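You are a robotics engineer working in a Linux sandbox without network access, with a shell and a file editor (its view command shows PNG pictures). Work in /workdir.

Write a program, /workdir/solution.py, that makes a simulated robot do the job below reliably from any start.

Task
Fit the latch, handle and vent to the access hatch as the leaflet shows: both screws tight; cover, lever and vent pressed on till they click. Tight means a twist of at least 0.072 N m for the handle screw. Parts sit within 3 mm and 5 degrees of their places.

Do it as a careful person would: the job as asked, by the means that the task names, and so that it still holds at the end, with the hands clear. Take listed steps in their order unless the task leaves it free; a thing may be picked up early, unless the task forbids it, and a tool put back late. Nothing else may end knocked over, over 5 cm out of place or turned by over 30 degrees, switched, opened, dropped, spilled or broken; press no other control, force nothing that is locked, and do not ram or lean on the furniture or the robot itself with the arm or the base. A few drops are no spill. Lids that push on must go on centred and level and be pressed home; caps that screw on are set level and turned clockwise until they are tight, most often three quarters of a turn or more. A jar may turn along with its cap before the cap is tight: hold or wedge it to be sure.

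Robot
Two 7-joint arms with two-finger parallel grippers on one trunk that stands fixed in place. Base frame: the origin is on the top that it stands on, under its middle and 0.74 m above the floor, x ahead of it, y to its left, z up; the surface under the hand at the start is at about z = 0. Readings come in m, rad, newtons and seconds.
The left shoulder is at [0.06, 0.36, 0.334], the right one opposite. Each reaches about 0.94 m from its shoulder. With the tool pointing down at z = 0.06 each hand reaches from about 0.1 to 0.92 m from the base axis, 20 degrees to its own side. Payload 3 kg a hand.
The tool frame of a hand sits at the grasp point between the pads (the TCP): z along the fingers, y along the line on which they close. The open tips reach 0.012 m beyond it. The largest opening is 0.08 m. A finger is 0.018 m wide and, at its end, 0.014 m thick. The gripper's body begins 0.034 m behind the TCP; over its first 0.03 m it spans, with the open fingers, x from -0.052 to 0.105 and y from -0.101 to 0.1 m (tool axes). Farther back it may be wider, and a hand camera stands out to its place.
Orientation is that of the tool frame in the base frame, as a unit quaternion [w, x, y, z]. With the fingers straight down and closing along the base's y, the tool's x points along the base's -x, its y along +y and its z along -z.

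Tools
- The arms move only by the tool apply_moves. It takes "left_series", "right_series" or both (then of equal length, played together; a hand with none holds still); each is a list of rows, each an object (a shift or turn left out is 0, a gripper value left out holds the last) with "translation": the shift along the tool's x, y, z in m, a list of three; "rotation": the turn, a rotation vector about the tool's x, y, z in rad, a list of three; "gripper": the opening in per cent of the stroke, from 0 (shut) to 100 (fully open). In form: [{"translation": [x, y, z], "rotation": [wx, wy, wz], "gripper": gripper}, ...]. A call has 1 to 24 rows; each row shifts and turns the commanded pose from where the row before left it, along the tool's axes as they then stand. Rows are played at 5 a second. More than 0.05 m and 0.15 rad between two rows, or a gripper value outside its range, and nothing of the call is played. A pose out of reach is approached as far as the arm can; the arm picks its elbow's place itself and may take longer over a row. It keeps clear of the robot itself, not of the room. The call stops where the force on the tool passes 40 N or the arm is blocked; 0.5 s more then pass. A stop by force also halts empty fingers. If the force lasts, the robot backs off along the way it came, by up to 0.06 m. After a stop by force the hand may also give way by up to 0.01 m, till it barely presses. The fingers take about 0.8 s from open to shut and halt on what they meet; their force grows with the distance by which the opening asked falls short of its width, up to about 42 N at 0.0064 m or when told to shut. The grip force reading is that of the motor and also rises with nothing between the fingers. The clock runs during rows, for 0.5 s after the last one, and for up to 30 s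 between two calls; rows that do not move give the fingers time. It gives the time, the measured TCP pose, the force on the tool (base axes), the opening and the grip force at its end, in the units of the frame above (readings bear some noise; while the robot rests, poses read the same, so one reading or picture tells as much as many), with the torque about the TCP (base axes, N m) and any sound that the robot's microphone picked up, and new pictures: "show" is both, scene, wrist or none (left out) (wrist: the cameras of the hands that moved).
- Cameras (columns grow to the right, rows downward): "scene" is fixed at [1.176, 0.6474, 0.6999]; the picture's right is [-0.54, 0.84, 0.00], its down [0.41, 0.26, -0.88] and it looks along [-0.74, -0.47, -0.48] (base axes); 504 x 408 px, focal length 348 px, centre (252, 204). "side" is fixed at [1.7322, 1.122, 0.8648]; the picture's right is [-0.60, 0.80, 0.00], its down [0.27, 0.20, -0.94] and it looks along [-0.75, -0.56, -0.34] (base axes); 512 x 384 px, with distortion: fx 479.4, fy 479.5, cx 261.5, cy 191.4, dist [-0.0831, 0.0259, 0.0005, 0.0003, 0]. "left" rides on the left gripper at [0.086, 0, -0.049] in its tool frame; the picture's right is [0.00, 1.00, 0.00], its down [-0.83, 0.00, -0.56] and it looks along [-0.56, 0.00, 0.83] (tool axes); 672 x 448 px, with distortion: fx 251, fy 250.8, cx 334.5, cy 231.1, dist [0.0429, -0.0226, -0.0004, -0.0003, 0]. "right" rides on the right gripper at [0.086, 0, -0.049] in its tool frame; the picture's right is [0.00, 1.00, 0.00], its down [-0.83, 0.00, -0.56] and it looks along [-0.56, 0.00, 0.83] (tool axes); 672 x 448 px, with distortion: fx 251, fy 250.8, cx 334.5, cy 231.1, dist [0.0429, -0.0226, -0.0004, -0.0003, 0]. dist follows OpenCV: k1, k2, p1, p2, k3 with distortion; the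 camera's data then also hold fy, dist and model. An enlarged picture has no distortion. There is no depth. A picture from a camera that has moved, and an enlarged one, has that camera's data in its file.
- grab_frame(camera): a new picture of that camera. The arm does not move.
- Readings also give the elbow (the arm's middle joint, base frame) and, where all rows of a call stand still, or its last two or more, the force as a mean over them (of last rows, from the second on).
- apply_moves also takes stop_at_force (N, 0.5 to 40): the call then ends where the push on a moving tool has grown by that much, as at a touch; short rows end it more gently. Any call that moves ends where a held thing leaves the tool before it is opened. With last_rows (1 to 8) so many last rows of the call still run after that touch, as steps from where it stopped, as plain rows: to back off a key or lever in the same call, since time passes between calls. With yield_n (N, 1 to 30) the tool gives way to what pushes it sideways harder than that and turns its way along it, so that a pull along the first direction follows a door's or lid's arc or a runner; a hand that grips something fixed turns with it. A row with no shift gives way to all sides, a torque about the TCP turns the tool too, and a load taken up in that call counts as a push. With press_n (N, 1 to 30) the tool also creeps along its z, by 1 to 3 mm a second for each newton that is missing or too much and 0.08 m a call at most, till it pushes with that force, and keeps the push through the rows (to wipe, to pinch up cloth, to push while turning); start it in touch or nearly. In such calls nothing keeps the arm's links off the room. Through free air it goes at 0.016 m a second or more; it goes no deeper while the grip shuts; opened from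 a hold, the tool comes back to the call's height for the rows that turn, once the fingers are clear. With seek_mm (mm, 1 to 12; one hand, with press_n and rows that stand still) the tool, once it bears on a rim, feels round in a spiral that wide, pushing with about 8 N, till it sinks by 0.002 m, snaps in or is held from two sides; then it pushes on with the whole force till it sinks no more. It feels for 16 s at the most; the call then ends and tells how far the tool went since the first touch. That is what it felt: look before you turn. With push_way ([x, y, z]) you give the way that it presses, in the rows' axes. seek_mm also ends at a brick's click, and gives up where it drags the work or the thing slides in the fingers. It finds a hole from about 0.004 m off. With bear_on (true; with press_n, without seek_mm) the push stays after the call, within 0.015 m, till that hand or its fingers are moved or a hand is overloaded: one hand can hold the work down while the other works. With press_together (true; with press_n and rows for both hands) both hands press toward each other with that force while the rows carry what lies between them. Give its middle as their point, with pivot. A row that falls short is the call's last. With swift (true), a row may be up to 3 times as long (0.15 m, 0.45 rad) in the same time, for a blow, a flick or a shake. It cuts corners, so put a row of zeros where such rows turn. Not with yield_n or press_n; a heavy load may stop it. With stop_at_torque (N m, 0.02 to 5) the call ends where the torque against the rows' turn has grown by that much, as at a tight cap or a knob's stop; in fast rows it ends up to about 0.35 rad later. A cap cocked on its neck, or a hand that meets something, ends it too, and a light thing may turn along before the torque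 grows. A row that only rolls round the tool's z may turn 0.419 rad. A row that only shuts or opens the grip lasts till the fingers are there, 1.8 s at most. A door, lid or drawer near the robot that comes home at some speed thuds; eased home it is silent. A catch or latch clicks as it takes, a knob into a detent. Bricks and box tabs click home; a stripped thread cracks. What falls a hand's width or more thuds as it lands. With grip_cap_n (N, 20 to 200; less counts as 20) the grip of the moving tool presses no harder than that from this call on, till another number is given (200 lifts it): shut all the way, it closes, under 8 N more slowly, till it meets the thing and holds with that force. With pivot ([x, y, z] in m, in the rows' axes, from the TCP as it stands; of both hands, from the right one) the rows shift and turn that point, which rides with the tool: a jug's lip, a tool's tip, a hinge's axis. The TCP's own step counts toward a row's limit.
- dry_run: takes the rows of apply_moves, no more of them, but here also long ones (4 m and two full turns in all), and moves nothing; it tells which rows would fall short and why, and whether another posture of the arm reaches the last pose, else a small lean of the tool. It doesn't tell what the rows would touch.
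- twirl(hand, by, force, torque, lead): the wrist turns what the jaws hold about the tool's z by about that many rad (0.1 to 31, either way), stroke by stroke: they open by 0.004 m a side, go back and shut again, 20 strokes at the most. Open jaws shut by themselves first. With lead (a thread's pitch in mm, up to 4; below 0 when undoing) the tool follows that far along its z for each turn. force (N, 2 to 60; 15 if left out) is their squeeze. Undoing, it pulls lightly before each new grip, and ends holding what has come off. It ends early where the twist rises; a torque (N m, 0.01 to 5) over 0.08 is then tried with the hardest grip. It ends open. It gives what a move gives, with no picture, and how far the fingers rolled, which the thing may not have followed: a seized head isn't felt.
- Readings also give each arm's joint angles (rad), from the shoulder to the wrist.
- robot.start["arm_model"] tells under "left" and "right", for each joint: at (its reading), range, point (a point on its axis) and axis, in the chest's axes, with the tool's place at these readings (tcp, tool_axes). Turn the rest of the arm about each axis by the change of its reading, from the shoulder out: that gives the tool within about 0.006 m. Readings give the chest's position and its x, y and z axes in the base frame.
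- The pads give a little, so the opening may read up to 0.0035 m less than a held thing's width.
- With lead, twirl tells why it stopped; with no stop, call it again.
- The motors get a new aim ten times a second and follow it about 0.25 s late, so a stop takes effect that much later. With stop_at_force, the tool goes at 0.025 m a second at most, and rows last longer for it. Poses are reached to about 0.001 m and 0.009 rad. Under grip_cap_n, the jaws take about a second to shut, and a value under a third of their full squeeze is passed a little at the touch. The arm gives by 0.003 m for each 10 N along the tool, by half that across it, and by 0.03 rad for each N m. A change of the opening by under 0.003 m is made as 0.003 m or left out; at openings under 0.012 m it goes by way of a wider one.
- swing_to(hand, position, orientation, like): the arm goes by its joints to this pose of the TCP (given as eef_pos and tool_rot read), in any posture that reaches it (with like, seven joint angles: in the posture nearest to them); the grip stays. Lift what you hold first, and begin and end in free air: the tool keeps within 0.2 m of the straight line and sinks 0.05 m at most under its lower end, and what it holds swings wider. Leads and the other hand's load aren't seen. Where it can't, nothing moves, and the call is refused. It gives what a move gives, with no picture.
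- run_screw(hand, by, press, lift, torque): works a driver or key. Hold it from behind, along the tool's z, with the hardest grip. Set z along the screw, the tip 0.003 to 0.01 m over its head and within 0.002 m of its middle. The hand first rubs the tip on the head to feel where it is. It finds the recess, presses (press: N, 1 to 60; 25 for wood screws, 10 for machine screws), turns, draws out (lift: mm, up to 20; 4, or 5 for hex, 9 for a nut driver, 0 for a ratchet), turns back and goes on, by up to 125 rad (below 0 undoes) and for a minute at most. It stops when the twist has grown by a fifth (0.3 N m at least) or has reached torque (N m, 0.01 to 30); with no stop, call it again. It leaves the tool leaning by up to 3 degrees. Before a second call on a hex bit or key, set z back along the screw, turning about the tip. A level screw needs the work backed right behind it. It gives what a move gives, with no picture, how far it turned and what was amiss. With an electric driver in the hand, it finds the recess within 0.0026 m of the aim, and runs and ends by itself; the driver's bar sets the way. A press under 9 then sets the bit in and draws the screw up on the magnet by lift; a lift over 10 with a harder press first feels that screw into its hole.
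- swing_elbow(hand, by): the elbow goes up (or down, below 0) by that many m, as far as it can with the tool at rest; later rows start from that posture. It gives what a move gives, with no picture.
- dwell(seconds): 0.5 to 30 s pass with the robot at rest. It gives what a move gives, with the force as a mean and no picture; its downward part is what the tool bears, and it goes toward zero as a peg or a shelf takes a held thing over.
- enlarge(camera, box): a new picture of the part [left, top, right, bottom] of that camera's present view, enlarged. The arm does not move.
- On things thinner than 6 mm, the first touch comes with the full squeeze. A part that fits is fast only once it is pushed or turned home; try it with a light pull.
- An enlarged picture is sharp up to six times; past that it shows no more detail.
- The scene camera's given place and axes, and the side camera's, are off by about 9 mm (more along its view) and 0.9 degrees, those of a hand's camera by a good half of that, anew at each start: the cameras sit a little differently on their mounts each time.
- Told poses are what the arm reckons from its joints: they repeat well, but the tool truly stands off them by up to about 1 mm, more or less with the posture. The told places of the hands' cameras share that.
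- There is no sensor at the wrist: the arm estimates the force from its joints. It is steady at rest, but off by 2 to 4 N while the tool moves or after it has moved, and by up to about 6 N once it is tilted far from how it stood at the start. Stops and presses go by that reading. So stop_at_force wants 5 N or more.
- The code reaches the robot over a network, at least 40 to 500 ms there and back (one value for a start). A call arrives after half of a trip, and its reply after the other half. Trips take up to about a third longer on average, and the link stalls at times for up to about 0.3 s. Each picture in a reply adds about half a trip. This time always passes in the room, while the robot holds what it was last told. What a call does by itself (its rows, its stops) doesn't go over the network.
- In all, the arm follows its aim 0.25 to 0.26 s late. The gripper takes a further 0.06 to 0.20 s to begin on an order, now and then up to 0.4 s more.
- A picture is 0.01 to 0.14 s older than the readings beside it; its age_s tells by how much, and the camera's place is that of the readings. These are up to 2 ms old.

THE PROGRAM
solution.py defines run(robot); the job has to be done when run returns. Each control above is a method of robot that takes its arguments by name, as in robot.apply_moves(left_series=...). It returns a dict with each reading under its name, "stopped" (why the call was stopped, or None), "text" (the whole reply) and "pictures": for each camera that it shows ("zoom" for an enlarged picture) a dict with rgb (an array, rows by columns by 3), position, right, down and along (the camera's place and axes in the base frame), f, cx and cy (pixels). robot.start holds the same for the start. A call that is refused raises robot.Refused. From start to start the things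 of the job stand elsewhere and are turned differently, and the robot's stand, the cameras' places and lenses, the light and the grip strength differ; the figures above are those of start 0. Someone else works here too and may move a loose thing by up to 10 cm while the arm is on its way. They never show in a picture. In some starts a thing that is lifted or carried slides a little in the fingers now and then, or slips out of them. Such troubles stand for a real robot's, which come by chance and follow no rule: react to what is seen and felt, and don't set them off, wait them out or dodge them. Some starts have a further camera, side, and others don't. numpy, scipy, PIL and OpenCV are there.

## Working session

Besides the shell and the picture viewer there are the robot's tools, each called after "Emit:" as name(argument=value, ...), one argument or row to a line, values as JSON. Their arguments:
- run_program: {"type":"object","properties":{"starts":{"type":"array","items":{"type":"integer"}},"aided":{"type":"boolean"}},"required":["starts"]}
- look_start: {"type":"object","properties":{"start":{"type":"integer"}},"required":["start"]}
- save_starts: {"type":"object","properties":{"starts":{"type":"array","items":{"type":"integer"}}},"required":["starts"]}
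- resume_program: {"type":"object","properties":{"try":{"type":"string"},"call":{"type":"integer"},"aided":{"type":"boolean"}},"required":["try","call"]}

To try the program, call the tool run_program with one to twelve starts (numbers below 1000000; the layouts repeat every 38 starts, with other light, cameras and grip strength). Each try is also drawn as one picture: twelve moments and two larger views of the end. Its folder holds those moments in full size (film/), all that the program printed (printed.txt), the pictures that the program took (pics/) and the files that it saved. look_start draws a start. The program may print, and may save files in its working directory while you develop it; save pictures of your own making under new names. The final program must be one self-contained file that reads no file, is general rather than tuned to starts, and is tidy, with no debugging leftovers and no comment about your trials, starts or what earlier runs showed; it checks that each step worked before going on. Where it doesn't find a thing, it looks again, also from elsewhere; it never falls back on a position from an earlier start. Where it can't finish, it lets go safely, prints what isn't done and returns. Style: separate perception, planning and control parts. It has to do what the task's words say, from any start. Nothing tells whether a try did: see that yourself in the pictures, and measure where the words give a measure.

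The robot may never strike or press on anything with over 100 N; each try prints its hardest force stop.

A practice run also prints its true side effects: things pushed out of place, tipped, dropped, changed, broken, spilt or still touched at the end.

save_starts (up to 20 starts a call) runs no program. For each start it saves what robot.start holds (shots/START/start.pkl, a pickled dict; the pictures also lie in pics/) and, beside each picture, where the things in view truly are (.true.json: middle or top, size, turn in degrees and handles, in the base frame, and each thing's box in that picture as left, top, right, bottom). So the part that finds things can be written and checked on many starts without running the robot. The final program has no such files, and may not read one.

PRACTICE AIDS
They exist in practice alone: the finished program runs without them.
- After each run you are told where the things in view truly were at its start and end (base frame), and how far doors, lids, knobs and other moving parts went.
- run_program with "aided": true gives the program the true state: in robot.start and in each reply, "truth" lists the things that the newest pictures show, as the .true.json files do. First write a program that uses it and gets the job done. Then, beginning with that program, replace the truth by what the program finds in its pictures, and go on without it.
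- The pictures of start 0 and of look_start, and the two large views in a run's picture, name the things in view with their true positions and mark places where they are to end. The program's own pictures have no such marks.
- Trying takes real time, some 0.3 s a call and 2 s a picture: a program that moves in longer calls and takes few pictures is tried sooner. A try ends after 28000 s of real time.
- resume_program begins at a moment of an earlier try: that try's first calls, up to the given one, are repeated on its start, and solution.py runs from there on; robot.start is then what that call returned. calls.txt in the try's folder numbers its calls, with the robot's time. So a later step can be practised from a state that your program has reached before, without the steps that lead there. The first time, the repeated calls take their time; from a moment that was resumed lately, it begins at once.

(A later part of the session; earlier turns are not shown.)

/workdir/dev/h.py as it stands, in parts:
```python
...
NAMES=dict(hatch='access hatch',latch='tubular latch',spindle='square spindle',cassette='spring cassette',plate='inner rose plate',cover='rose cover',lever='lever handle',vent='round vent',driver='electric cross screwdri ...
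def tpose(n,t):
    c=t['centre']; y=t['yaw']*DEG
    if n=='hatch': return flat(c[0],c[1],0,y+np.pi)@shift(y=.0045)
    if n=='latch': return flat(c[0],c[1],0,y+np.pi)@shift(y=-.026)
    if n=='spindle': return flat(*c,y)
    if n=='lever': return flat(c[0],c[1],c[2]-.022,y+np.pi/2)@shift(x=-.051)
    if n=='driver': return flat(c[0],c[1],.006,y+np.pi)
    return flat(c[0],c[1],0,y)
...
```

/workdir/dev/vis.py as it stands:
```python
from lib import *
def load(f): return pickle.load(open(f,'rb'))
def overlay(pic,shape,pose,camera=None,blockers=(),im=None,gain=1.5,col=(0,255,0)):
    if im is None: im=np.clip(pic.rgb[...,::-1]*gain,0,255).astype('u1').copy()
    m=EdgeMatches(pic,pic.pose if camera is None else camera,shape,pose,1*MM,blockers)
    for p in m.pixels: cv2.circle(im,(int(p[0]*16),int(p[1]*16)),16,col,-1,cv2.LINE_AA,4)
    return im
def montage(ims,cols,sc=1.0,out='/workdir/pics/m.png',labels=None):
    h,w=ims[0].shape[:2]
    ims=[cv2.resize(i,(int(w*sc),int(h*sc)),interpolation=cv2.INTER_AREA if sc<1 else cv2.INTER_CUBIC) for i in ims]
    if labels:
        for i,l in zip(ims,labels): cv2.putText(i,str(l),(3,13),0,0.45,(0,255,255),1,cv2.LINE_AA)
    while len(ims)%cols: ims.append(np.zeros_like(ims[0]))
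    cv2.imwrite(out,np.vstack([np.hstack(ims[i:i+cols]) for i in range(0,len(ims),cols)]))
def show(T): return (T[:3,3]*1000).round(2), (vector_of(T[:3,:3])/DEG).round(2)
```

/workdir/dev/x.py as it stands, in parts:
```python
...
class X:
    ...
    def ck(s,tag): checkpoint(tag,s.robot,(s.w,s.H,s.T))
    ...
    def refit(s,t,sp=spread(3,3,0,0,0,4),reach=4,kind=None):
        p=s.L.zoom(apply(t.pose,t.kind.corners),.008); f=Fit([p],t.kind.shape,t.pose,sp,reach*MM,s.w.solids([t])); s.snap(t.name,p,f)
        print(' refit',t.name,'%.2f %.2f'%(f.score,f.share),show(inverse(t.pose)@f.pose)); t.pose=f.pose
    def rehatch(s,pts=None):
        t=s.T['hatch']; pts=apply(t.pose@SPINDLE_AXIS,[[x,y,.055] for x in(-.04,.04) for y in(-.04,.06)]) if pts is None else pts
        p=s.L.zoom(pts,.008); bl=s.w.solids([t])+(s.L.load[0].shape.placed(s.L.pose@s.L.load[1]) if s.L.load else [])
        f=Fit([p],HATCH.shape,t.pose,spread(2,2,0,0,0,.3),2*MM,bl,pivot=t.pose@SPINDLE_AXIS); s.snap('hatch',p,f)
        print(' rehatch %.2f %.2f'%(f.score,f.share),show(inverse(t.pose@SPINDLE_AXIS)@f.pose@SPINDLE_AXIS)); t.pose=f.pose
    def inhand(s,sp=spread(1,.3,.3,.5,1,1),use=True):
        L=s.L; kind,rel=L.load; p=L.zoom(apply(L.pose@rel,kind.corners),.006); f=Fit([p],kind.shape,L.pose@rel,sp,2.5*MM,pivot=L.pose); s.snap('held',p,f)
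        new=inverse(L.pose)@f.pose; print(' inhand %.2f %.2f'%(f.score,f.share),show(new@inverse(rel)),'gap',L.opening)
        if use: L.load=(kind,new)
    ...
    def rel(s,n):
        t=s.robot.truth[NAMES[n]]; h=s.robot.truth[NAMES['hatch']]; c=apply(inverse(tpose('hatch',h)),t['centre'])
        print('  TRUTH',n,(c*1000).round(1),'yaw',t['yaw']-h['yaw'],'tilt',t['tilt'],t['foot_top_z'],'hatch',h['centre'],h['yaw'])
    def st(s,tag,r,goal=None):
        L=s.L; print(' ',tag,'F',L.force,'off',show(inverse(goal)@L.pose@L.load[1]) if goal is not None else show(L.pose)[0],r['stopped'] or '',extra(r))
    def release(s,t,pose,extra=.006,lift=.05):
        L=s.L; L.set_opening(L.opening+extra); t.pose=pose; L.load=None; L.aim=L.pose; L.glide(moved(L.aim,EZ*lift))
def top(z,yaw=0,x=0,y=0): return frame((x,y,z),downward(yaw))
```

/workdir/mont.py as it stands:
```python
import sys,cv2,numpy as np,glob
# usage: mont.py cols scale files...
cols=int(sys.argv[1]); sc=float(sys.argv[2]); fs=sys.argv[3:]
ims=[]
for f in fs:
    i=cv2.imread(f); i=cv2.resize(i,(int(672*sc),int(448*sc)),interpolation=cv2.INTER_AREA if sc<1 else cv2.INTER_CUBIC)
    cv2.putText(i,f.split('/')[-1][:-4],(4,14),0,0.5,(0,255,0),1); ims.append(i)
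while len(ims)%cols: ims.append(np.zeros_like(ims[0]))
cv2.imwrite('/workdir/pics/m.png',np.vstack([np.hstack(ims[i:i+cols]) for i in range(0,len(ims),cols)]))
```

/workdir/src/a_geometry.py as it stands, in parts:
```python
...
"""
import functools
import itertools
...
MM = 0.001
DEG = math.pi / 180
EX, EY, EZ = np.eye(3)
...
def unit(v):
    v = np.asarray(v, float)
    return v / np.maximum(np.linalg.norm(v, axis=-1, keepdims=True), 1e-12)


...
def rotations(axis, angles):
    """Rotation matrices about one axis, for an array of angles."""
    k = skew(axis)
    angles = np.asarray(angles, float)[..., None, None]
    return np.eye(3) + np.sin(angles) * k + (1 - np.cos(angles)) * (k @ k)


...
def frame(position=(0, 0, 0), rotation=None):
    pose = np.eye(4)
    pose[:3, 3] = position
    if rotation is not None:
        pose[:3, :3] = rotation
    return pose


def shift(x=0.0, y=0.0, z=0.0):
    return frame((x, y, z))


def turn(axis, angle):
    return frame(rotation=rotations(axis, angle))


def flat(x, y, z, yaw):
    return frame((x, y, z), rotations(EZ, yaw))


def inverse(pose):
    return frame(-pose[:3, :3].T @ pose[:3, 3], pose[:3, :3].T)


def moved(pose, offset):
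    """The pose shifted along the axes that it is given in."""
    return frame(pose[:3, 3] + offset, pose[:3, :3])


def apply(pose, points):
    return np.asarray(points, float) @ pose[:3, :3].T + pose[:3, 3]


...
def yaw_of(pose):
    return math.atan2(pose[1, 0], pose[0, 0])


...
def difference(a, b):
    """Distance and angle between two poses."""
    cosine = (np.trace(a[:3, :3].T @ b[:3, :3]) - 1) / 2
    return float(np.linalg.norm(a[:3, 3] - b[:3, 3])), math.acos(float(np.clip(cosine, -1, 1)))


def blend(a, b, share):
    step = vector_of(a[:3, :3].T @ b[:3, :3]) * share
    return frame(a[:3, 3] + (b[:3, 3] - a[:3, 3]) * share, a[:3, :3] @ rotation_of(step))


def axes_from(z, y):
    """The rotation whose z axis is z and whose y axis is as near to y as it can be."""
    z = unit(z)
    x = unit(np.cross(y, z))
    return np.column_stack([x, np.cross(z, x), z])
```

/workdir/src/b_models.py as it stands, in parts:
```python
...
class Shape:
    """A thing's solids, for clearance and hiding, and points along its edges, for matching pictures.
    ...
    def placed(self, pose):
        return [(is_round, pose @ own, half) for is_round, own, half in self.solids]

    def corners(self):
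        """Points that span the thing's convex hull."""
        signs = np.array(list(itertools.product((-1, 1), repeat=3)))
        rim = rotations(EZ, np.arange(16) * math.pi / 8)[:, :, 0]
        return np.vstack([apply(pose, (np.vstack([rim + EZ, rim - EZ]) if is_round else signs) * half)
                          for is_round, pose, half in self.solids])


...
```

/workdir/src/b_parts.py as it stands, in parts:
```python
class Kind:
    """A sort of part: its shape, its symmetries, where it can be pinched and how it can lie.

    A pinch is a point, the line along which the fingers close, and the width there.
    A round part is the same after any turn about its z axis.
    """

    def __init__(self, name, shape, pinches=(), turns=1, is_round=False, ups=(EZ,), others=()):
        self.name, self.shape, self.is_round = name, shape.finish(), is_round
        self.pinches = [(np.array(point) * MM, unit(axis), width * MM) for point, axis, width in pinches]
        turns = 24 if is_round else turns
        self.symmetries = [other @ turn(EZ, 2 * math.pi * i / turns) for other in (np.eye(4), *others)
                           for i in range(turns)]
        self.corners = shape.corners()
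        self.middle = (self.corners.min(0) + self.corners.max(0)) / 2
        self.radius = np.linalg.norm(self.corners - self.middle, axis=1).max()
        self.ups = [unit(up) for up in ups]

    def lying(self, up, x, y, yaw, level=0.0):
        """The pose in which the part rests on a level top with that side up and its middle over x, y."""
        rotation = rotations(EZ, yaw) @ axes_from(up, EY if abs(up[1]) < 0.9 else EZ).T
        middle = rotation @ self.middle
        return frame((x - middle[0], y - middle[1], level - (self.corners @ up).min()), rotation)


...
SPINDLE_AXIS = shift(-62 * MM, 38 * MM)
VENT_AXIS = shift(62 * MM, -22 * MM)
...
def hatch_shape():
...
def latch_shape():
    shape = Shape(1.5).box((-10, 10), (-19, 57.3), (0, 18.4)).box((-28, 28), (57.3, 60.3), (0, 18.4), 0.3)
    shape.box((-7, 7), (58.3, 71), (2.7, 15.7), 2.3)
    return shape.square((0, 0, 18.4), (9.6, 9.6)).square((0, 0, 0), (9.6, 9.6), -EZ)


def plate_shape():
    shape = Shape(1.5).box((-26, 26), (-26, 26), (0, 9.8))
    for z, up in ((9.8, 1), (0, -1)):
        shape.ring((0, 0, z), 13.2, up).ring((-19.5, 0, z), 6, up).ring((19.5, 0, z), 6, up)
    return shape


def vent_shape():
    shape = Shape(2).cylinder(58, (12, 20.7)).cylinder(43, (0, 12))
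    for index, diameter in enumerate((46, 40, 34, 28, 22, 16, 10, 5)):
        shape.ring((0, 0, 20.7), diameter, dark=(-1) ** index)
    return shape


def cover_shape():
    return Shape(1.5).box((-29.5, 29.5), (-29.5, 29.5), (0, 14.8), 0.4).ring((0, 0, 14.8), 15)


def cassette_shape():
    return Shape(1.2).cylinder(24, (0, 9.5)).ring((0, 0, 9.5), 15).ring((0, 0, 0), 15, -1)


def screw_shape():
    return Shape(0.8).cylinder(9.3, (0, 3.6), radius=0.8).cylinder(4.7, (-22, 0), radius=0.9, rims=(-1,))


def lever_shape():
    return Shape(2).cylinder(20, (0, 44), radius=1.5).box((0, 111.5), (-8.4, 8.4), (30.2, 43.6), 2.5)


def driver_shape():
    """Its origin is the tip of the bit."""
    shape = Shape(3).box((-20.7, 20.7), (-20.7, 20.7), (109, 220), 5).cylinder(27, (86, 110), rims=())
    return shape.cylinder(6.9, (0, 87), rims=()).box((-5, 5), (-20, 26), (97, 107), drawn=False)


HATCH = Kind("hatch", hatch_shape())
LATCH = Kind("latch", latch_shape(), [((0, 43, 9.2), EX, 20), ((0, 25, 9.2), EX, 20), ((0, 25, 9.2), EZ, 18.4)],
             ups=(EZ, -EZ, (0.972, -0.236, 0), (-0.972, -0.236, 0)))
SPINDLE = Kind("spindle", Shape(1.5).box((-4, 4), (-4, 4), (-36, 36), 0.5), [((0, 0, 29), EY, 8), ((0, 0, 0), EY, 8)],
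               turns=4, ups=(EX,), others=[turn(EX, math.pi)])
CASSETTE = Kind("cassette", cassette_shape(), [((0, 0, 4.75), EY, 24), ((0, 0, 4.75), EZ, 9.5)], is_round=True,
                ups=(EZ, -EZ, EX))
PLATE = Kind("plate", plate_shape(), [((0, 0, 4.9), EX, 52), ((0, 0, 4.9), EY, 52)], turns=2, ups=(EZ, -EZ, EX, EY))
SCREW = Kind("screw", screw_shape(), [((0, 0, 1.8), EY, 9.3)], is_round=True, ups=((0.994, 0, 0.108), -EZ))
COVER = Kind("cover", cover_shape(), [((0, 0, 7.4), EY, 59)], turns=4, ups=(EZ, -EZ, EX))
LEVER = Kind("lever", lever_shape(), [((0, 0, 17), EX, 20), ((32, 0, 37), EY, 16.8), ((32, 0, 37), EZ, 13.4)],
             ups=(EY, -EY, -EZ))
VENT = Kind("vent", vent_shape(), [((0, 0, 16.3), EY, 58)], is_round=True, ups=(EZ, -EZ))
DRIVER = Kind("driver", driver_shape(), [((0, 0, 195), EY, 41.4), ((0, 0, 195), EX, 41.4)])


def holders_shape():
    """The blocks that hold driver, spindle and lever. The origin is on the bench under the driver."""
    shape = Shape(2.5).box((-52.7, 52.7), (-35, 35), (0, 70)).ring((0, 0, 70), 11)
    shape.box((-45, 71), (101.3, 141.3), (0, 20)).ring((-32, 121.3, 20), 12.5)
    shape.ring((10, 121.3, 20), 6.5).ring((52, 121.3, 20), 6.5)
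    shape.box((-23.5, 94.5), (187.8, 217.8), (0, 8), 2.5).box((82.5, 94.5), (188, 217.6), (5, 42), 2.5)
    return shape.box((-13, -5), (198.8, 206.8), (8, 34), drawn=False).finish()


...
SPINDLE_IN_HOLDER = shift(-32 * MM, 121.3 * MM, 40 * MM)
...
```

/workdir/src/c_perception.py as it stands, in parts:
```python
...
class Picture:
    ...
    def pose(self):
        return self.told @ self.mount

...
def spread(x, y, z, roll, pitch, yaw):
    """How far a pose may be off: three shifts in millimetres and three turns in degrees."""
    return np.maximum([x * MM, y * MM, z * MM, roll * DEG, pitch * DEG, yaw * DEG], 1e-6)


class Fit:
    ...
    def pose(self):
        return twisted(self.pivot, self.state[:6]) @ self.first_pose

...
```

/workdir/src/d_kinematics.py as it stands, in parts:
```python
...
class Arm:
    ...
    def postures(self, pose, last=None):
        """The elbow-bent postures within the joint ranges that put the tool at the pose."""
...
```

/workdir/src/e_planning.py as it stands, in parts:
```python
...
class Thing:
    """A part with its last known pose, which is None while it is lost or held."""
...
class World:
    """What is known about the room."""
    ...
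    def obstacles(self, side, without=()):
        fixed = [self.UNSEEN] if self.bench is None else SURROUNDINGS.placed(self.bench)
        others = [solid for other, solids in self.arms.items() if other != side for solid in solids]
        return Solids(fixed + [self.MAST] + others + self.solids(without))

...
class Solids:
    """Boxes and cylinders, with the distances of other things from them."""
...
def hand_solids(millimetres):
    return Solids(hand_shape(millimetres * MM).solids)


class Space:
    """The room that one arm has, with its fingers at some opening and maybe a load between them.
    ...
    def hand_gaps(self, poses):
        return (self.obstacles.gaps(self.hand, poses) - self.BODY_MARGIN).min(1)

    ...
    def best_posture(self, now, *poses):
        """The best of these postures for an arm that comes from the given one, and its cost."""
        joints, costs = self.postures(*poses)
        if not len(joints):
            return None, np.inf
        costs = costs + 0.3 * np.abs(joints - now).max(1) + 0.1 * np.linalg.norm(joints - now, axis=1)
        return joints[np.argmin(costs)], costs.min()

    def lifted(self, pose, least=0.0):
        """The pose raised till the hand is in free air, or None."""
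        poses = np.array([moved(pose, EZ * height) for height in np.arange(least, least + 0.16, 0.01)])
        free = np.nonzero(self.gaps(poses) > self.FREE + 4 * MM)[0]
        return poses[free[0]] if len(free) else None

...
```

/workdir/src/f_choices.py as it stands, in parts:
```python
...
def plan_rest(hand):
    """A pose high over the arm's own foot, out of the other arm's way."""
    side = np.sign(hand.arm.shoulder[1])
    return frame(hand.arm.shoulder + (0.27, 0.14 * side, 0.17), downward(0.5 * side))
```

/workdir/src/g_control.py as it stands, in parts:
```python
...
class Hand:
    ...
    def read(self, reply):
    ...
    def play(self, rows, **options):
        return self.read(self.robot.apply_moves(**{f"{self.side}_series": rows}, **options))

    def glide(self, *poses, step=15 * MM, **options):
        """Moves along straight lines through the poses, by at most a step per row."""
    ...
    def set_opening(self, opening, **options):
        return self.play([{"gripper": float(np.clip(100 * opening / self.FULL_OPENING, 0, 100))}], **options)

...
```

```bash
cd /workdir; python3 - <<'E'
p='/workdir/src/b_parts.py'
s=open(p).read()
s=s.replace('''    A pinch is a point, the line along which the fingers close, and the width there.
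''','''    A pinch is a point, the line along which the fingers close, the width there, and how far
    the tips have to reach past the point for a safe hold (below zero they may stay short of it).
''')
s=s.replace("self.pinches = [(np.array(point) * MM, unit(axis), width * MM) for point, axis, width in pinches]",
"self.pinches = [(np.array(point) * MM, axis, width * MM, past * MM) for point, axis, width, past in pinches]")
i=s.index('HATCH = Kind'); j=s.index('def holders_shape')
s=s[:i]+'''HATCH = Kind("hatch", hatch_shape())
LATCH = Kind("latch", latch_shape(), [((0, 43, 9.2), EX, 20, -4.5), ((0, 25, 9.2), EZ, 18.4, -4.5),
                                      ((0, 26, 9.2), EX, 20, -4.5)],
             ups=(EZ, -EZ, (0.972, -0.236, 0), (-0.972, -0.236, 0)))
SPINDLE = Kind("spindle", Shape(1.5).box((-4, 4), (-4, 4), (-36, 36), 0.5),
               [((0, 0, 27), EY, 8, 2), ((0, 0, 0), EY, 8, 1)], turns=4, ups=(EX,), others=[turn(EX, math.pi)])
CASSETTE = Kind("cassette", cassette_shape(), [((0, 0, 4.75), EY, 24, -0.5), ((0, 0, 4.75), EZ, 9.5, 0)],
                is_round=True, ups=(EZ, EX), others=[shift(z=9.5 * MM) @ turn(EX, math.pi)])
PLATE = Kind("plate", plate_shape(), [((0, 0, 4.9), EY, 52, -1.5), ((0, 0, 4.9), EX, 52, -1.5)], turns=2,
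             ups=(EZ, -EZ, EX, EY))
SCREW = Kind("screw", screw_shape(), [((0, 0, 1.8), EY, 9.3, 2.5), ((0, 0, -9.2), EZ, 25.6, 1.5),
                                      ((0, 0, -12), EY, 4.7, 1.5)], is_round=True, ups=((0.994, 0, -0.108),))
COVER = Kind("cover", cover_shape(), [((0, 0, 7.4), EY, 59, -3.5)], turns=4, ups=(EZ, -EZ, EX))
LEVER = Kind("lever", lever_shape(), [((38, 0, 37), EY, 16.8, -1.5), ((0, 0, 10), EX, 20, 2),
                                      ((38, 0, 37), EZ, 13.4, -3), ((0, 0, 18), EY, 20, 2)], ups=(EY, -EY, -EZ))
VENT = Kind("vent", vent_shape(), [((0, 0, 16.3), EY, 58, -0.5)], is_round=True, ups=(EZ, -EZ))
DRIVER = Kind("driver", driver_shape(), [((0, 0, 192), EY, 41.4, 9), ((0, 0, 192), EX, 41.4, 9)])


'''+s[j:]
open(p,'w').write(s)
E
cat >> src/f_choices.py <<'E'


class Grasps:
    """All the ways to hold a kind of part: tool poses in its frame, with their widths and costs."""

    TIP = 12 * MM

    def __init__(self, kind):
        rows = []
        own = Solids(kind.shape.solids)
        for rank, (point, axis, width, past) in enumerate(kind.pinches):
            spots = [(0, depth) for depth in np.linspace(3 * MM, self.TIP - past, 7 if past < 9 * MM else 1)]
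            spots += [(side * 4.5 * MM, depth * MM) for side in (-1, 1) for depth in (5, 8.4) if 0 < past < 9 * MM]
            for sign, angle, (across, depth) in itertools.product((1, -1), np.arange(48) * 7.5 * DEG, spots):
                rotation = rotations(axis, angle) @ axes_from(-EZ if axis[2] == 0 else EX, sign * axis)
                shallow = (depth - 3 * MM) / max(self.TIP - past - 3 * MM, 1 * MM)
                rows.append((frame(point - rotation @ (across, 0, depth), rotation), width,
                             0.3 * rank + 0.8 * shallow ** 2 + 40 * abs(across)))
        self.poses, self.widths, self.costs = (np.array(column) for column in zip(*rows))
        for width in set(self.widths):
            these = self.widths == width
            gaps = own.gaps(hand_solids(round(width / MM + 3)), self.poses[these])[:, 4:].min(1)
            pads = own.gaps(hand_solids(round(width / MM + 3)), self.poses[these])[:, :4].min(1)
            self.costs[these] += np.where((gaps > 1 * MM) & (pads > 0.8 * MM), 0, np.inf)


@functools.lru_cache(maxsize=None)
def grasps_of(kind):
    return Grasps(kind)


Reach = collections.namedtuple("Reach", "cost symmetry opening tool out over joints")


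class Access:
    """The ways in which a hand can get at a part that is at some pose, to take it or to leave it there.

    Empty, the hand comes from "out" or goes there; with the part it passes through "over".
    The part travels the given way for its last stretch.
    """

    def __init__(self, hand, kind, pose, grasps, play, without=(), way=-0.03 * EZ, wanted=True):
        self.hand, self.kind, self.pose, self.grasps, self.way = hand, kind, pose, grasps, way
        self.without, self.solved = without, {}
        self.openings = np.minimum(grasps.widths + play, hand.FULL_OPENING)
        self.tools = pose @ np.array(kind.symmetries)[None] @ grasps.poses[:, None]
        lean, roll = np.arccos(-self.tools[..., 2, 2].clip(-1, 1)), np.arcsin(np.abs(self.tools[..., 2, 1]).clip(0, 1))
        possible = (lean < 62 * DEG) & (roll < (12 if kind.is_round else 40) * DEG)
        possible &= (np.isfinite(grasps.costs) & wanted)[:, None]
        self.costs = np.where(possible, 0.6 * (lean / (30 * DEG)) ** 2 + 2 * roll, np.inf)
        for opening in set(self.openings):
            these = possible & (self.openings == opening)[:, None]
            if these.any():
                self.costs[these] += self.tightness(opening, self.tools[these])

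    def tightness(self, opening, tools):
        space = Space(self.hand.world, self.hand.arm, opening, None, self.without)
        gaps = space.obstacles.gaps(space.hand, tools) - Space.BODY_MARGIN
        tips, body = gaps[:, :4].min(1), gaps[:, 4:].min(1)
        cost = 0.4 * np.maximum(1 - tips / (2 * MM), 0) + 0.5 * np.maximum(1 - body / (6 * MM), 0)
        return np.where((tips > 0.5 * MM) & (body > 0), cost, np.inf)

    def way_out(self, space, tool):
        """The poses by which the empty hand gets clear: straight up, or first back along the fingers."""
        part = Solids(self.kind.shape.placed(self.pose))
        for back in (0, 0.025, 0.045):
            turning = tool @ shift(z=-back)
            poses = [blend(tool, turning, share) for share in (0.25, 0.5, 0.75)]
            poses += [moved(turning, EZ * height) for height in np.arange(0, 0.17, 0.01)]
            gaps = np.minimum(space.hand_gaps(poses), part.gaps(space.hand, poses).min(1))
            free = np.nonzero(gaps[6:] > Space.FREE + 4 * MM)[0]
            if len(free) and gaps[:6 + free[0]].min() > 0.3 * MM:
                return [turning, poses[6 + free[0]]] if back else [poses[6 + free[0]]]
        return None

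    def solve(self, index):
        """The best reach with one of the grasps, or None."""
        if index not in self.solved:
            hand, best = self.hand, None
            empty = Space(hand.world, hand.arm, self.openings[index], None, self.without)
            loaded = Space(hand.world, hand.arm, self.grasps.widths[index],
                           (self.kind, inverse(self.grasps.poses[index])), self.without)
            facing = [difference(tool, hand.pose)[1] for tool in self.tools[index]]
            for copy in np.argsort(self.costs[index] + 0.3 * np.array(facing)):
                tool, prior = self.tools[index, copy], self.costs[index, copy]
                if prior + 0.3 * facing[copy] >= (np.inf if best is None else best.cost):
                    break
                if not len(empty.postures(tool)[0]):
                    continue
                out, over = self.way_out(empty, tool), loaded.lifted(moved(tool, -self.way))
                if out is None or over is None:
                    continue
                cost = prior + empty.best_posture(hand.joints, out[-1], tool, over)[1]
                if cost < (np.inf if best is None else best.cost):
                    best = Reach(cost, self.kind.symmetries[copy], self.openings[index], tool, out, over, index)
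            self.solved[index] = best
        return self.solved[index]


def best_transfer(source, target, patience=60):
    """The cost and the two reaches of the best grasp that serves at both places, or None."""
    priors = source.grasps.costs + source.costs.min(1) + target.costs.min(1)
    best, found = None, 0
    for index in np.argsort(priors)[:min(patience, np.isfinite(priors).sum())]:
        if best is not None and (priors[index] > best[0] - 0.5 or found > 7):
            break
        first = source.solve(index)
        second = first and target.solve(index)
        if second:
            found += 1
            cost = source.grasps.costs[index] + first.cost + second.cost
            best = (cost, first, second) if best is None or cost < best[0] else best
    return best
E
sed -i 's/^import functools/import collections\nimport functools/' src/a_geometry.py
cd dev; cat > lay.py <<'E'
from h import *
import glob
def truths(s):
    th={}
    for f in glob.glob(f'/workdir/shots/{s}/pics/*.true.json'):
        for t in json.load(open(f))['things']:
            if 'size' in t: th[(t['name'],tuple(t['centre']))]=t
    return list(th.values())
def screw_pose(t):
    y=t['yaw']*DEG+np.pi/2   # head direction
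    return SCREW.lying(SCREW.ups[0],t['centre'][0],t['centre'][1],0), y
def world_of(s):
    d=load(f'/workdir/shots/{s}/start.pkl'); tr=truths(s); by={t['name']:t for t in tr}
    class R: start=d
    w=World(); H={k:Hand(R,k,w) for k in('left','right')}
    dr=by[NAMES['driver']]; w.bench=flat(dr['centre'][0],dr['centre'][1],0,(dr['yaw']-180)*DEG)@shift(-.0005,-.001)
    T={n:Thing(n,globals()[n.upper()],tpose(n,by[k])) for n,k in NAMES.items() if k in by}
    if 'spindle' not in T: T['spindle']=Thing('spindle',SPINDLE,w.bench@SPINDLE_IN_HOLDER)
    if 'lever' in T and by[NAMES['lever']]['tilt']>5: T.pop('lever')
    for i,t in enumerate(t for t in tr if t['name']=='handle screw'):
        P=SCREW.lying(SCREW.ups[0],0,0,0); a=math.atan2(P[1,2],P[0,2])
        T[f'screw{i}']=Thing('screw',SCREW,SCREW.lying(SCREW.ups[0],*t['centre'][:2],(t['yaw']+90)*DEG-a))
    w.things=list(T.values())
    main='left' if abs(yaw_of(w.bench))<.3 else 'right'; o=H['right' if main=='left' else 'left']
    P=plan_rest(o); q=o.space().best_posture(o.joints,P)[0]
    x,y,z,ww=Rotation.from_matrix(P[:3,:3]).as_quat(); k=o.side
    o.read({k+'_tool_rot':[ww,x,y,z],k+'_eef_pos':P[:3,3],k+'_joint angles':q,k+'_finger_gap':.08,k+'_wrist_force':[0,0,0]})
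    return w,H[main],T
E
cat > t1.py <<'E'
from lay import *
for s in range(38):
    try: w,hand,T=world_of(s)
    except KeyError as e: print(s,'missing',e); continue
    h=T['hatch']; out=f'{s}:'; t0=time.time()
    A=h.pose@SPINDLE_AXIS
    seats=dict(latch=h.pose@shift(-.062,.0377+.027,.0238),spindle=A@shift(z=.054),cassette=A@shift(z=.0515),plate=A@shift(z=.0525),screw0=A@shift(-.0195,0,.0623+.012),screw1=A@shift(.0195,0,.0623+.012),cover=A@shift(z=.055),vent=h.pose@VENT_AXIS@shift(z=.043))
    for n,seat in seats.items():
        if n not in T: continue
        t=T[n]; g=grasps_of(t.kind)
        a=Access(hand,t.kind,t.pose,g,.008,[t]); b=Access(hand,t.kind,seat,g,.005,[t],way=-h.pose[:3,1]*.058 if n=='latch' else -.045*EZ,wanted=np.isfinite(a.costs.min(1)))
        r=best_transfer(a,b)
        if r: out+=f' {n[:3]} {r[0]:.1f}/{np.arccos(-r[1].tool[2,2])/DEG:.0f}'
        else:
            r=best_transfer(a,a); out+=f' {n[:3]} '+('VIA' if r else 'NONE' if not np.isfinite(a.costs).any() else 'NOIK')
        t.pose=seat if n!='latch' else None
    print(out,'%.0fs'%(time.time()-t0),flush=True)
E
python3 t1.py
```

```text
0: lat 2.4/0 spi 3.0/0 cas 1.6/0 pla VIA scr NONE scr 6.6/44 cov 1.0/0 ven 1.3/0 21s
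1: lat NONE spi 2.9/8 cas 1.6/0 pla 1.9/0 scr VIA scr VIA cov 1.1/0 ven 1.4/0 19s
2: lat VIA spi 2.9/0 cas 1.6/0 pla 2.2/0 scr VIA scr VIA cov 1.0/0 ven 1.5/0 18s
3: lat NONE spi 2.6/8 cas 1.8/7 pla NOIK scr VIA cov 0.9/0 ven 1.3/0 18s
4: lat 2.4/0 spi 2.7/8 cas 1.6/0 pla 4.3/30 scr NONE scr NONE cov 1.2/8 ven 1.3/0 18s
5: lat 2.8/0 spi 2.8/8 cas 2.1/8 pla 2.4/15 scr NONE scr VIA cov 1.2/0 ven 3.1/15 19s
6: lat 1.4/8 spi 1.0/8 cas 1.9/0 pla 1.8/0 scr NOIK scr VIA cov 1.2/0 ven 2.0/8 21s
7: lat 1.7/0 spi 2.8/8 cas NONE pla 1.6/0 scr NONE scr VIA cov 1.0/0 ven 1.6/0 15s
8: lat 2.6/0 spi 1.1/8 cas NOIK pla 2.2/8 scr VIA cov 1.3/0 ven 1.9/8 13s
9: lat 2.2/0 spi 2.8/8 cas 1.5/0 pla 1.8/0 scr VIA cov NOIK ven 1.4/0 13s
10: lat 2.1/0 spi 2.9/0 cas 1.8/0 pla 1.8/0 scr VIA scr VIA cov 1.3/15 ven 1.7/0 19s
11: lat 1.2/0 spi 2.9/8 cas 1.7/0 pla 1.8/0 scr VIA scr NONE cov 1.1/0 ven 1.3/0 20s
12: lat 2.7/0 spi 2.8/8 cas 2.0/0 pla 1.5/0 scr VIA scr NONE cov 1.0/0 ven 1.3/0 17s
13: lat 1.4/0 spi 2.7/8 cas 1.4/0 pla NONE scr NONE cov 0.8/0 ven 1.3/0 13s
14: lat 2.9/0 spi 2.9/8 cas 1.9/0 pla 1.6/0 scr VIA scr 7.3/44 cov NONE ven 1.6/0 17s
15: lat VIA spi 2.8/8 cas 1.6/0 pla NONE cov 1.0/0 ven 1.3/0 12s
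16: lat NONE spi 1.3/8 cas 1.9/0 pla 1.7/0 scr VIA scr VIA cov 1.3/0 ven 1.8/0 24s
17 missing 'electric cross screwdriver'
18: lat VIA spi 3.0/0 cas 1.6/0 pla 1.6/0 scr VIA scr VIA cov 1.1/0 ven 1.9/8 19s
19: lat 2.4/0 spi 2.8/8 cas 1.9/0 pla 1.6/0 scr VIA scr VIA cov 1.1/0 ven 1.6/0 19s
20: lat 1.7/0 spi 2.9/0 cas 2.2/7 pla NONE scr VIA scr NONE cov 1.0/0 ven VIA 15s
21: lat 2.6/0 spi 3.0/8 cas 2.4/0 pla 1.5/0 scr VIA scr 6.1/44 cov 1.0/0 ven 2.7/15 21s
22: lat 2.6/8 spi 2.9/0 cas 1.6/0 pla NONE scr NONE cov 1.5/8 ven 1.4/0 15s
23: lat VIA spi 2.8/8 cas 1.5/0 pla 2.4/15 scr NONE scr VIA cov 0.8/0 ven 1.4/0 17s
24: lat 2.2/0 spi 2.8/8 cas 1.4/0 pla 1.8/0 scr NONE cov 0.9/0 ven NONE 11s
25: lat 1.4/0 spi 2.8/8 cas 1.4/0 pla 2.2/8 scr NONE cov 0.8/0 ven 1.4/0 13s
26: lat 1.4/0 spi 2.8/8 cas 1.7/0 pla 1.8/0 scr VIA scr NONE cov 1.0/0 ven 1.3/0 17s
27: lat 2.0/15 spi 2.8/8 cas VIA pla NONE scr VIA scr VIA cov 1.3/8 ven 1.6/0 15s
28: lat 2.4/0 spi 2.8/8 cas 2.1/0 pla 1.7/0 scr VIA scr NONE cov 1.1/0 ven 1.5/0 19s
29: lat 1.6/15 spi 2.8/8 cas 1.6/0 pla 1.8/0 scr 7.2/44 scr VIA cov 1.0/0 ven 1.7/8 18s
30: lat 1.5/15 spi 2.8/8 cas 2.0/0 pla NOIK scr VIA scr NOIK cov 1.2/8 ven 1.5/0 16s
31: lat 2.7/0 spi 2.8/8 cas 1.7/0 pla 2.4/8 scr VIA scr 6.2/44 cov 2.9/23 ven 1.4/0 18s
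32: lat 1.2/0 spi 2.9/8 cas 1.8/0 pla NONE scr VIA cov 1.1/0 ven 1.3/0 14s
33: lat 2.2/0 spi 2.8/8 cas 1.4/0 pla 1.6/0 scr VIA scr VIA cov 1.0/0 ven 1.3/0 16s
34: lat 2.8/0 spi 2.9/8 cas 1.8/0 pla NOIK scr VIA scr VIA cov 1.0/0 ven 1.4/0 18s
Still running in the background as job /tmp/bash_jobs.1000/a0298280d011 (pid 2111).
```

```bash
cd /workdir/dev; sleep 45; tail -3 /tmp/bash_jobs.1000/a0298280d011/stdout; cat >> lay.py <<'E'
def draw(w,sc=520,extra=()):
    im=np.full((int(.5*sc),int(.76*sc),3),255,'u1'); B=inverse(w.bench)
    px=lambda P:np.round(np.c_[(apply(B,P)[:,0]+.17)*sc,(.32-apply(B,P)[:,1])*sc]*8).astype('i4')
    def sol(solids,col,fill=False):
        for so in solids:
            sh=Shape(); sh.solids=[so]; hull=cv2.convexHull(px(sh.corners()))
            (cv2.fillPoly(im,[hull],col,cv2.LINE_AA,3) if fill else cv2.polylines(im,[hull],True,col,1,cv2.LINE_AA,3))
    sol(SURROUNDINGS.placed(w.bench)[1:],(180,180,180)); sol(HOLDERS.placed(w.bench),(40,90,160))
    cv2.polylines(im,[px(apply(w.bench,[[-.1,-.1,0],[.57,-.1,0],[.57,.27,0],[-.1,.27,0]]))],True,(200,220,200),1,cv2.LINE_AA,3)
    for t in w.things:
        if t.pose is not None: sol(t.kind.shape.placed(t.pose),dict(screw=(0,0,255),latch=(0,180,220),plate=(200,100,0),cover=(200,0,200),vent=(0,120,0)).get(t.name,(0,0,0)),t.name in('screw','cassette'))
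    if w.things: sol([(True,w.things[0].pose@VENT_AXIS,np.array([.0225,.0225,.01])),(False,w.things[0].pose@SPINDLE_AXIS,np.array([.0267,.0267,.01]))],(120,120,120))
    sol(extra,(255,0,0))
    return im
E
python3 - <<'E'
from lay import *
ss=[0,1,3,4,5,6,7,8,9,12,13,14,15,16,20,22,24,25,27,30]
montage([draw(world_of(s)[0]) for s in ss],4,1,labels=ss)
E
```

```text
35: lat 2.7/0 spi 2.9/8 cas 1.8/0 pla NONE scr VIA scr NONE cov 1.0/0 ven 4.5/38 15s
36: lat 1.1/0 spi 2.7/8 cas 1.6/0 pla 1.9/0 scr NONE scr VIA cov 1.0/0 ven 1.6/8 18s
37: lat 2.6/0 spi 2.9/0 cas NONE pla 1.7/0 scr 6.7/44 scr VIA cov 1.1/0 ven 1.6/0 16s
```

View /workdir/pics/m.png

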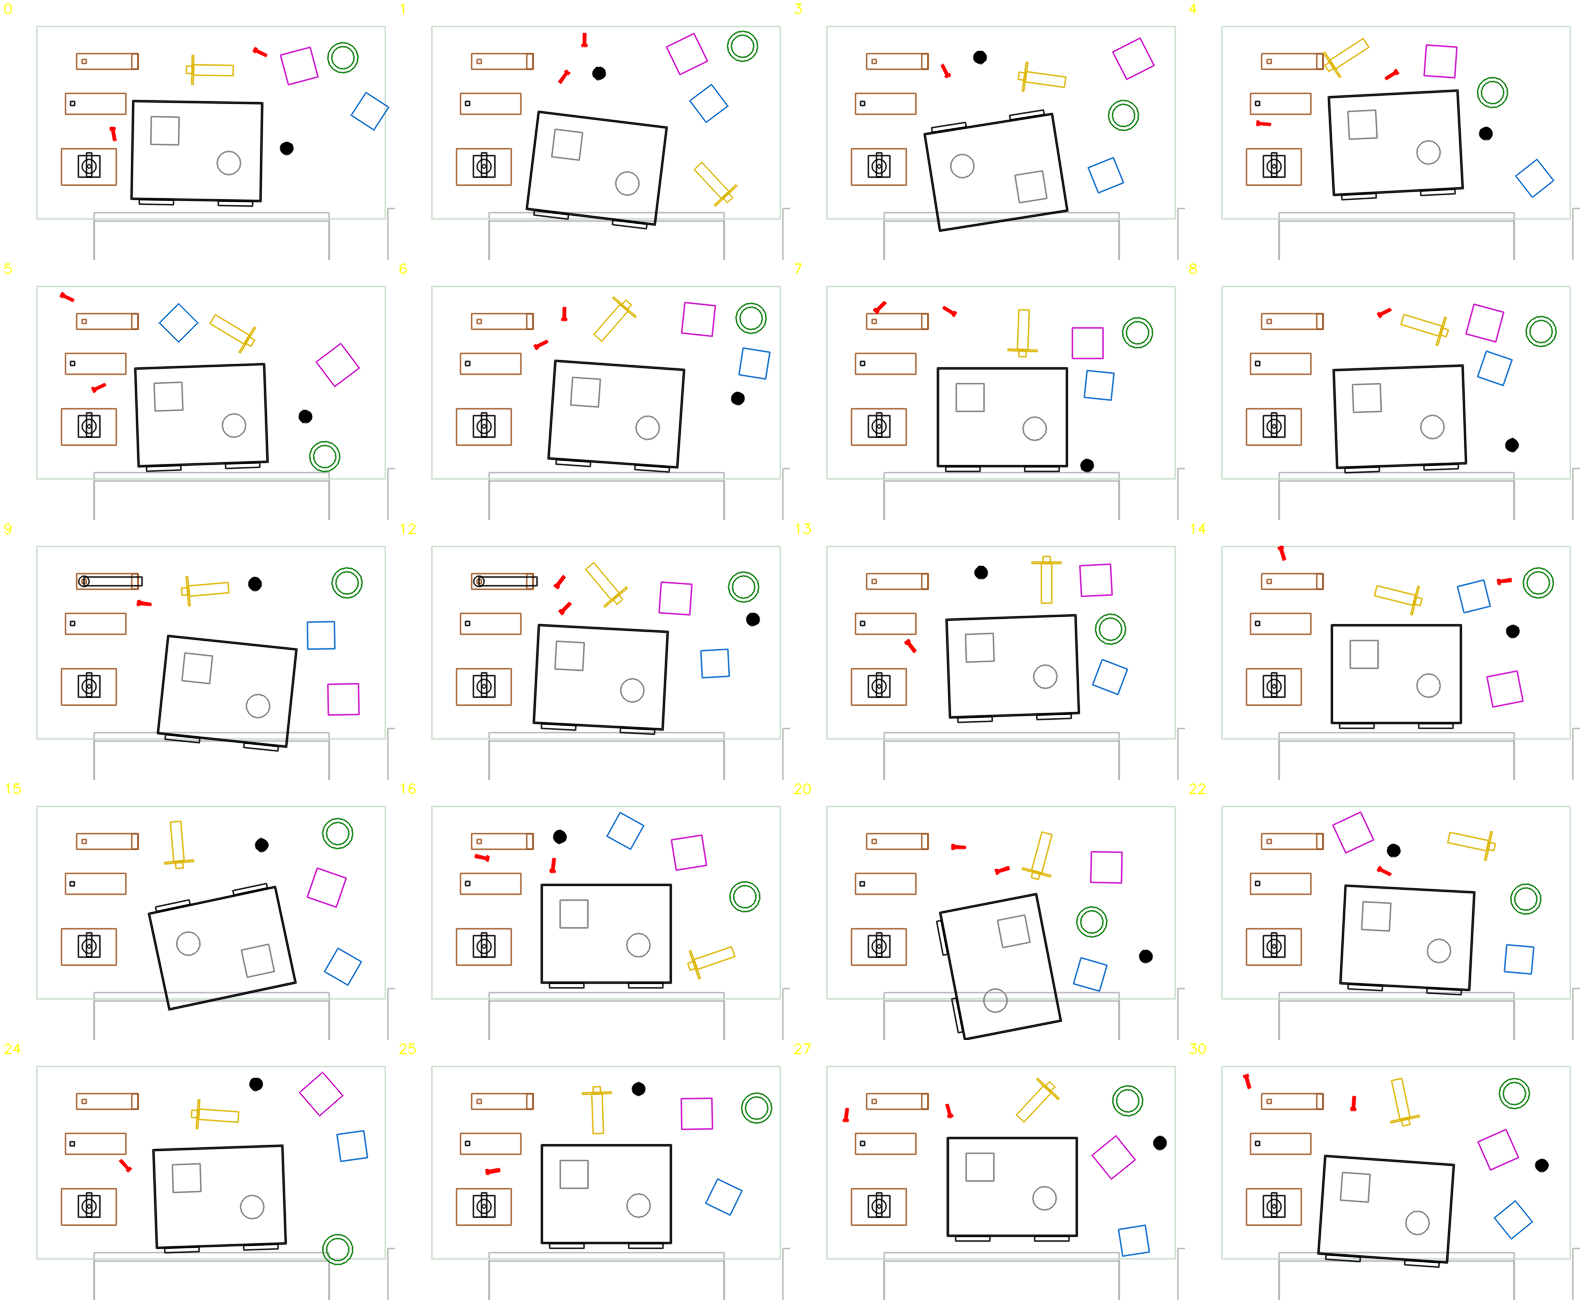

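```bash
cd /workdir
cat >> dev/x.py <<'E'
class Single:
    def __init__(s,rel,width): s.poses=inverse(rel)[None]; s.widths=np.array([width]); s.costs=np.zeros(1)
def take(s,t,reach,sp=spread(3,3,0,0,0,4)):
    L=s.L; g=grasps_of(t.kind); old=t.pose
    L.set_opening(reach.opening); L.go(reach.out[-1],L.space(None,[t]).best_posture(L.joints,reach.out[-1],reach.tool,reach.over)[0]); s.refit(t,sp)
    C=t.pose@inverse(old); tool=C@reach.tool
    L.glide(*[C@p for p in reach.out[:-1]],blend(tool,C@reach.out[0],.3)); r=L.glide(tool,step=5*MM,stop_at_force=8)
    print(' at grasp err',show(inverse(tool)@L.pose),L.force,r['stopped'],'lean %.0f'%(np.arccos(-tool[2,2])/DEG),'pinch',show(inverse(g.poses[reach.joints]))[0])
    r=L.set_opening(0); print(' gap',L.opening,r['left_grasp_force'],L.force)
    L.load=(t.kind,inverse(L.pose)@t.pose@reach.symmetry); t.pose=None; L.glide(reach.over); s.inhand()
def plan(s,t,seat,way=-.045*EZ):
    g=grasps_of(t.kind); a=Access(s.L,t.kind,t.pose,g,.008,[t]); b=Access(s.L,t.kind,seat,g,.005,[t],way=way,wanted=np.isfinite(a.costs.min(1)))
    return best_transfer(a,b)
def hover(s,seat,way=-.045*EZ):
    L=s.L; kind,rel=L.load; r=Access(L,kind,seat,Single(rel,L.opening),.005,way=way).solve(0)
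    L.go(r.over,L.space().best_posture(L.joints,r.over,r.tool)[0]); return r
def tool_for(s,pose): return pose@inverse(s.L.load[1])
X.take=take; X.plan=plan; X.hover=hover; X.tool=tool_for
E
cat > dev/exp.py <<'E'
from x import *
def run(robot):
    s=X(robot,'/workdir/runs/009_start12/my/ck_cal.pkl'); L=s.L; T=s.T; h=T['hatch']
    seat=lambda back=0: h.pose@shift(-.062,.0377+back,.0238)
    t=T['latch']; way=-h.pose[:3,1]; _,a,b=s.plan(t,seat(.027),way*.058); s.take(t,a)
    s.hover(seat(.027),way*.058); s.inhand()
    L.glide(s.tool(seat(.084))); s.rehatch(apply(h.pose,[[-.1,.095,.015],[-.03,.095,.055],[-.062,.01,.055]]))
    r=L.glide(s.tool(seat(.08))); s.st('before',r,seat())
    r=L.glide(s.tool(seat(.027)),step=5*MM,stop_at_force=10); s.st('in',r,seat())
    r=L.play([{}]); s.st('still',r,seat())
    s.release(t,L.pose@L.load[1],.012); s.refit(t); s.rel('latch'); s.ck('latch1')
    L.set_opening(.024)
    p0=t.pose@top(.0135,np.pi/2,y=.0603+.009+.006); L.glide(moved(p0,EZ*.05),p0)
    r=L.glide(seat()@top(.0135,np.pi/2,y=.0603+.009-.004),step=3*MM,stop_at_force=8); s.st('push',r); print(show(inverse(seat())@L.pose))
    L.glide(p0,moved(p0,EZ*.05)); t.pose=seat(); s.refit(t); s.rehatch(); s.rel('latch'); s.ck('latch')
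    # spindle
    t=T['spindle']; seat=lambda z=0: h.pose@SPINDLE_AXIS@shift(z=.054+z)
    _,a,b=s.plan(t,seat()); s.take(t,a,spread(2,2,.3,3,3,5)); r=s.hover(seat()); S=r.symmetry; s.rehatch(); s.inhand()
    r=L.glide(s.tool(seat(.028)@S)); s.st('before',r,seat()@S)
    r=L.glide(s.tool(seat(-.02)@S),step=5*MM,stop_at_force=8); s.st('in',r,seat()@S)
    s.release(t,L.pose@L.load[1]); s.refit(t,spread(1,1,.5,3,3,3)); print(show(inverse(seat()@S)@t.pose)); s.rel('spindle'); s.ck('spindle')
E
```

```text
(no output)
```

Emit:
resume_program(
  try="009_start12",
  call=12,
  aided=true,
)

```text
start 12: the program crashed; ended at 87 s after 38 calls; force stops 0; side effects: hatch spindle is still touched; picture: runs/010_start12/film.png
truly, at the start (base frame, m): access hatch middle [0.517, 0.104, 0.029], turned 177.0 degrees; tubular latch middle [0.525, 0.288, 0.009], turned 40.0 degrees; square spindle middle [0.261, 0.212, 0.04], turned 180.0 degrees; spring cassette middle [0.81, 0.22, 0.005], turned -17.0 degrees; inner rose plate middle [0.737, 0.135, 0.005], turned 3.0 degrees; handle screw middle [0.439, 0.292, 0.003], turned 143.0 degrees; handle screw middle [0.449, 0.242, 0.003], turned 136.0 degrees; rose cover middle [0.661, 0.26, 0.008], turned -94.0 degrees; lever handle middle [0.334, 0.293, 0.034], turned -90.0 degrees; round vent middle [0.792, 0.282, 0.011], turned -180.0 degrees; access hatch leaflet middle [0.528, -0.114, 0.203], turned 180.0 degrees; electric cross screwdriver middle [0.293, 0.091, 0.159], turned 180.0 degrees; heating manifold leaflet middle [0.522, -0.331, 0.203], turned 0.0 degrees
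truly, at the end (base frame, m): access hatch middle [0.517, 0.103, 0.029], turned 177.0 degrees; tubular latch middle [0.458, 0.174, 0.031], turned 177.0 degrees; square spindle middle [0.372, 0.181, 0.242], turned -125.0 degrees; spring cassette middle [0.81, 0.22, 0.005], turned -17.0 degrees; inner rose plate middle [0.737, 0.135, 0.005], turned 3.0 degrees; handle screw middle [0.439, 0.291, 0.003], turned -152.0 degrees; handle screw middle [0.449, 0.242, 0.003], turned 136.0 degrees; rose cover middle [0.661, 0.26, 0.008], turned -94.0 degrees; lever handle middle [0.334, 0.293, 0.034], turned -90.0 degrees; round vent middle [0.792, 0.282, 0.011], turned -180.0 degrees; electric cross screwdriver middle [0.293, 0.091, 0.159], turned 180.0 degrees; electric cross screwdriver shaft middle [0.293, 0.09, 0.055], turned to -0.0 degrees (shut 0.0, open 360.0); access hatch leaflet middle [0.528, -0.114, 0.203], turned 180.0 degrees; heating manifold leaflet middle [0.522, -0.331, 0.203], turned 0.0 degrees
truly, parts that move: electric cross screwdriver shaft turns from 0 (shut) to 360 (open) degrees: -0 at the start, -0 to -0 on the way, -0 at the end
])) gap 0.019
 inhand 0.88 0.90 (array([-0.48,  0.  ,  0.56]), array([-0.12,  3.16, -0.09])) gap 0.019
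 rehatch 0.98 0.07 (array([ 0.11,  0.03, -0.  ]), array([-0.  ,  0.  ,  0.07]))
  before F [-0.9  0.2 -1.6] off (array([-0.17, 80.53, -0.4 ]), array([-0.07, -0.27, -0.15]))  left joints allow a turn about the tool's z of: [2.967, -4.363]
  in F [-0.2  1.  -1. ] off (array([ 0.12, 26.77,  0.1 ]), array([-0.07, -0.27, -0.15]))  left joints allow a turn about the tool's z of: [3.142, -4.189]
  still F [-0.3  1.3 -0.8] off (array([-0.03, 26.93,  0.16]), array([-0.15, -0.2 , -0.15]))  left joints allow a turn about the tool's z of: [3.142, -4.189]
 refit latch 0.63 1.00 (array([-0.4 ,  0.97,  0.  ]), array([ 0.  , -0.  ,  0.06]))
  TRUTH latch [-62.1  91.4  31. ] yaw 0.0 tilt 0 [0.022, 0.041] hatch [0.517, 0.104, 0.029] 177.0
CHECKPOINT latch1 call 32 t 44.5
  push F [ 0.1  0.3 -0.7] off [460.3 218.2  37. ] stopped in row 13 (left hand): the force on the tool changed by as much as was asked; the commanded pose now lies on the row's line, as far along as the tool got left joints allow a turn about the tool's z of: [6.283, -1.047]
(array([-0.43, 68.99, 13.2 ]), array([ 127.26, -127.13,   -0.18]))
 refit latch 0.07 0.59 (array([-0.09, -1.73, -0.  ]), array([-0.  , -0.  ,  0.85]))
 rehatch 0.85 0.30 (array([-0.8 , -1.39,  0.  ]), array([0.  , 0.  , 0.33]))
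  TRUTH latch [-62.6  63.3  31. ] yaw 0.0 tilt 0 [0.022, 0.041] hatch [0.517, 0.103, 0.029] 177.0
CHECKPOINT latch call 39 t 58.9
 refit spindle 0.76 1.00 (array([-0.08,  0.4 , -0.02]), array([-1.31, -0.04, -0.34]))
 at grasp err (array([0.22, 0.1 , 0.23]), array([ 0.09, -0.14, -0.18])) [ 1.3  0.4 -0.8] None lean 6 pinch [ 3.52  0.   29.77]
 gap 0.008 44.8 [ 1.7 -0.1 -0.4]
 inhand 0.89 0.68 (array([-1.51,  0.1 , -0.16]), array([-0.1 ,  0.21,  0.11])) gap 0.008
Traceback (most recent call last):
  File "<string>", line 18, in run
  File "/workdir/dev/x.py", line 73, in hover
    L.go(r.over,L.space().best_posture(L.joints,r.over,r.tool)[0]); return r
    ~~~~^^^^^^^^^^^^^^^^^^^^^^^^^^^^^^^^^^^^^^^^^^^^^^^^^^^^^^^^^^
  File "/workdir/src/g_control.py", line 55, in go
    raise Trouble(f"a swing was refused ({refusal})") from None
lib.Trouble: a swing was refused (it found no way there; nothing moved)
```

```bash
cd /workdir; head -8 runs/010_start12/printed.txt | cut -c1-200; tail -8 runs/010_start12/calls.txt; python3 mont.py 4 0.6 runs/010_start12/my/*.png
```

```text
 refit latch 0.86 1.00 (array([ 0.36, -1.35,  0.  ]), array([-0.  , -0.  ,  0.09]))
 at grasp err (array([-0.1, -0.3, -0.4]), array([0.15, 0.06, 0.15])) [ 1.1 -0.4  0.7] None lean 0 pinch [-43.    0.   25.7]
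 gap 0.019 45.4 [ 0.6 -0.3  0.6]
 inhand 0.90 0.89 (array([ 0.4 , -0.18, -0.48]), array([ 0.15, -0.17,  0.45])) gap 0.019
 inhand 0.88 0.90 (array([-0.48,  0.  ,  0.56]), array([-0.12,  3.16, -0.09])) gap 0.019
 rehatch 0.98 0.07 (array([ 0.11,  0.03, -0.  ]), array([-0.  ,  0.  ,  0.07]))
  before F [-0.9  0.2 -1.6] off (array([-0.17, 80.53, -0.4 ]), array([-0.07, -0.27, -0.15]))  left joints allow a turn about the tool's z of: [2.967, -4.363]
  in F [-0.2  1.  -1. ] off (array([ 0.12, 26.77,  0.1 ]), array([-0.07, -0.27, -0.15]))  left joints allow a turn about the tool's z of: [3.142, -4.189]
42 79.1 s swing_to
43 79.3 s enlarge
44 80.5 s apply_moves
45 81.7 s apply_moves
46 82.8 s apply_moves
47 84.0 s apply_moves
48 84.2 s enlarge
49 86.7 s swing_to
```

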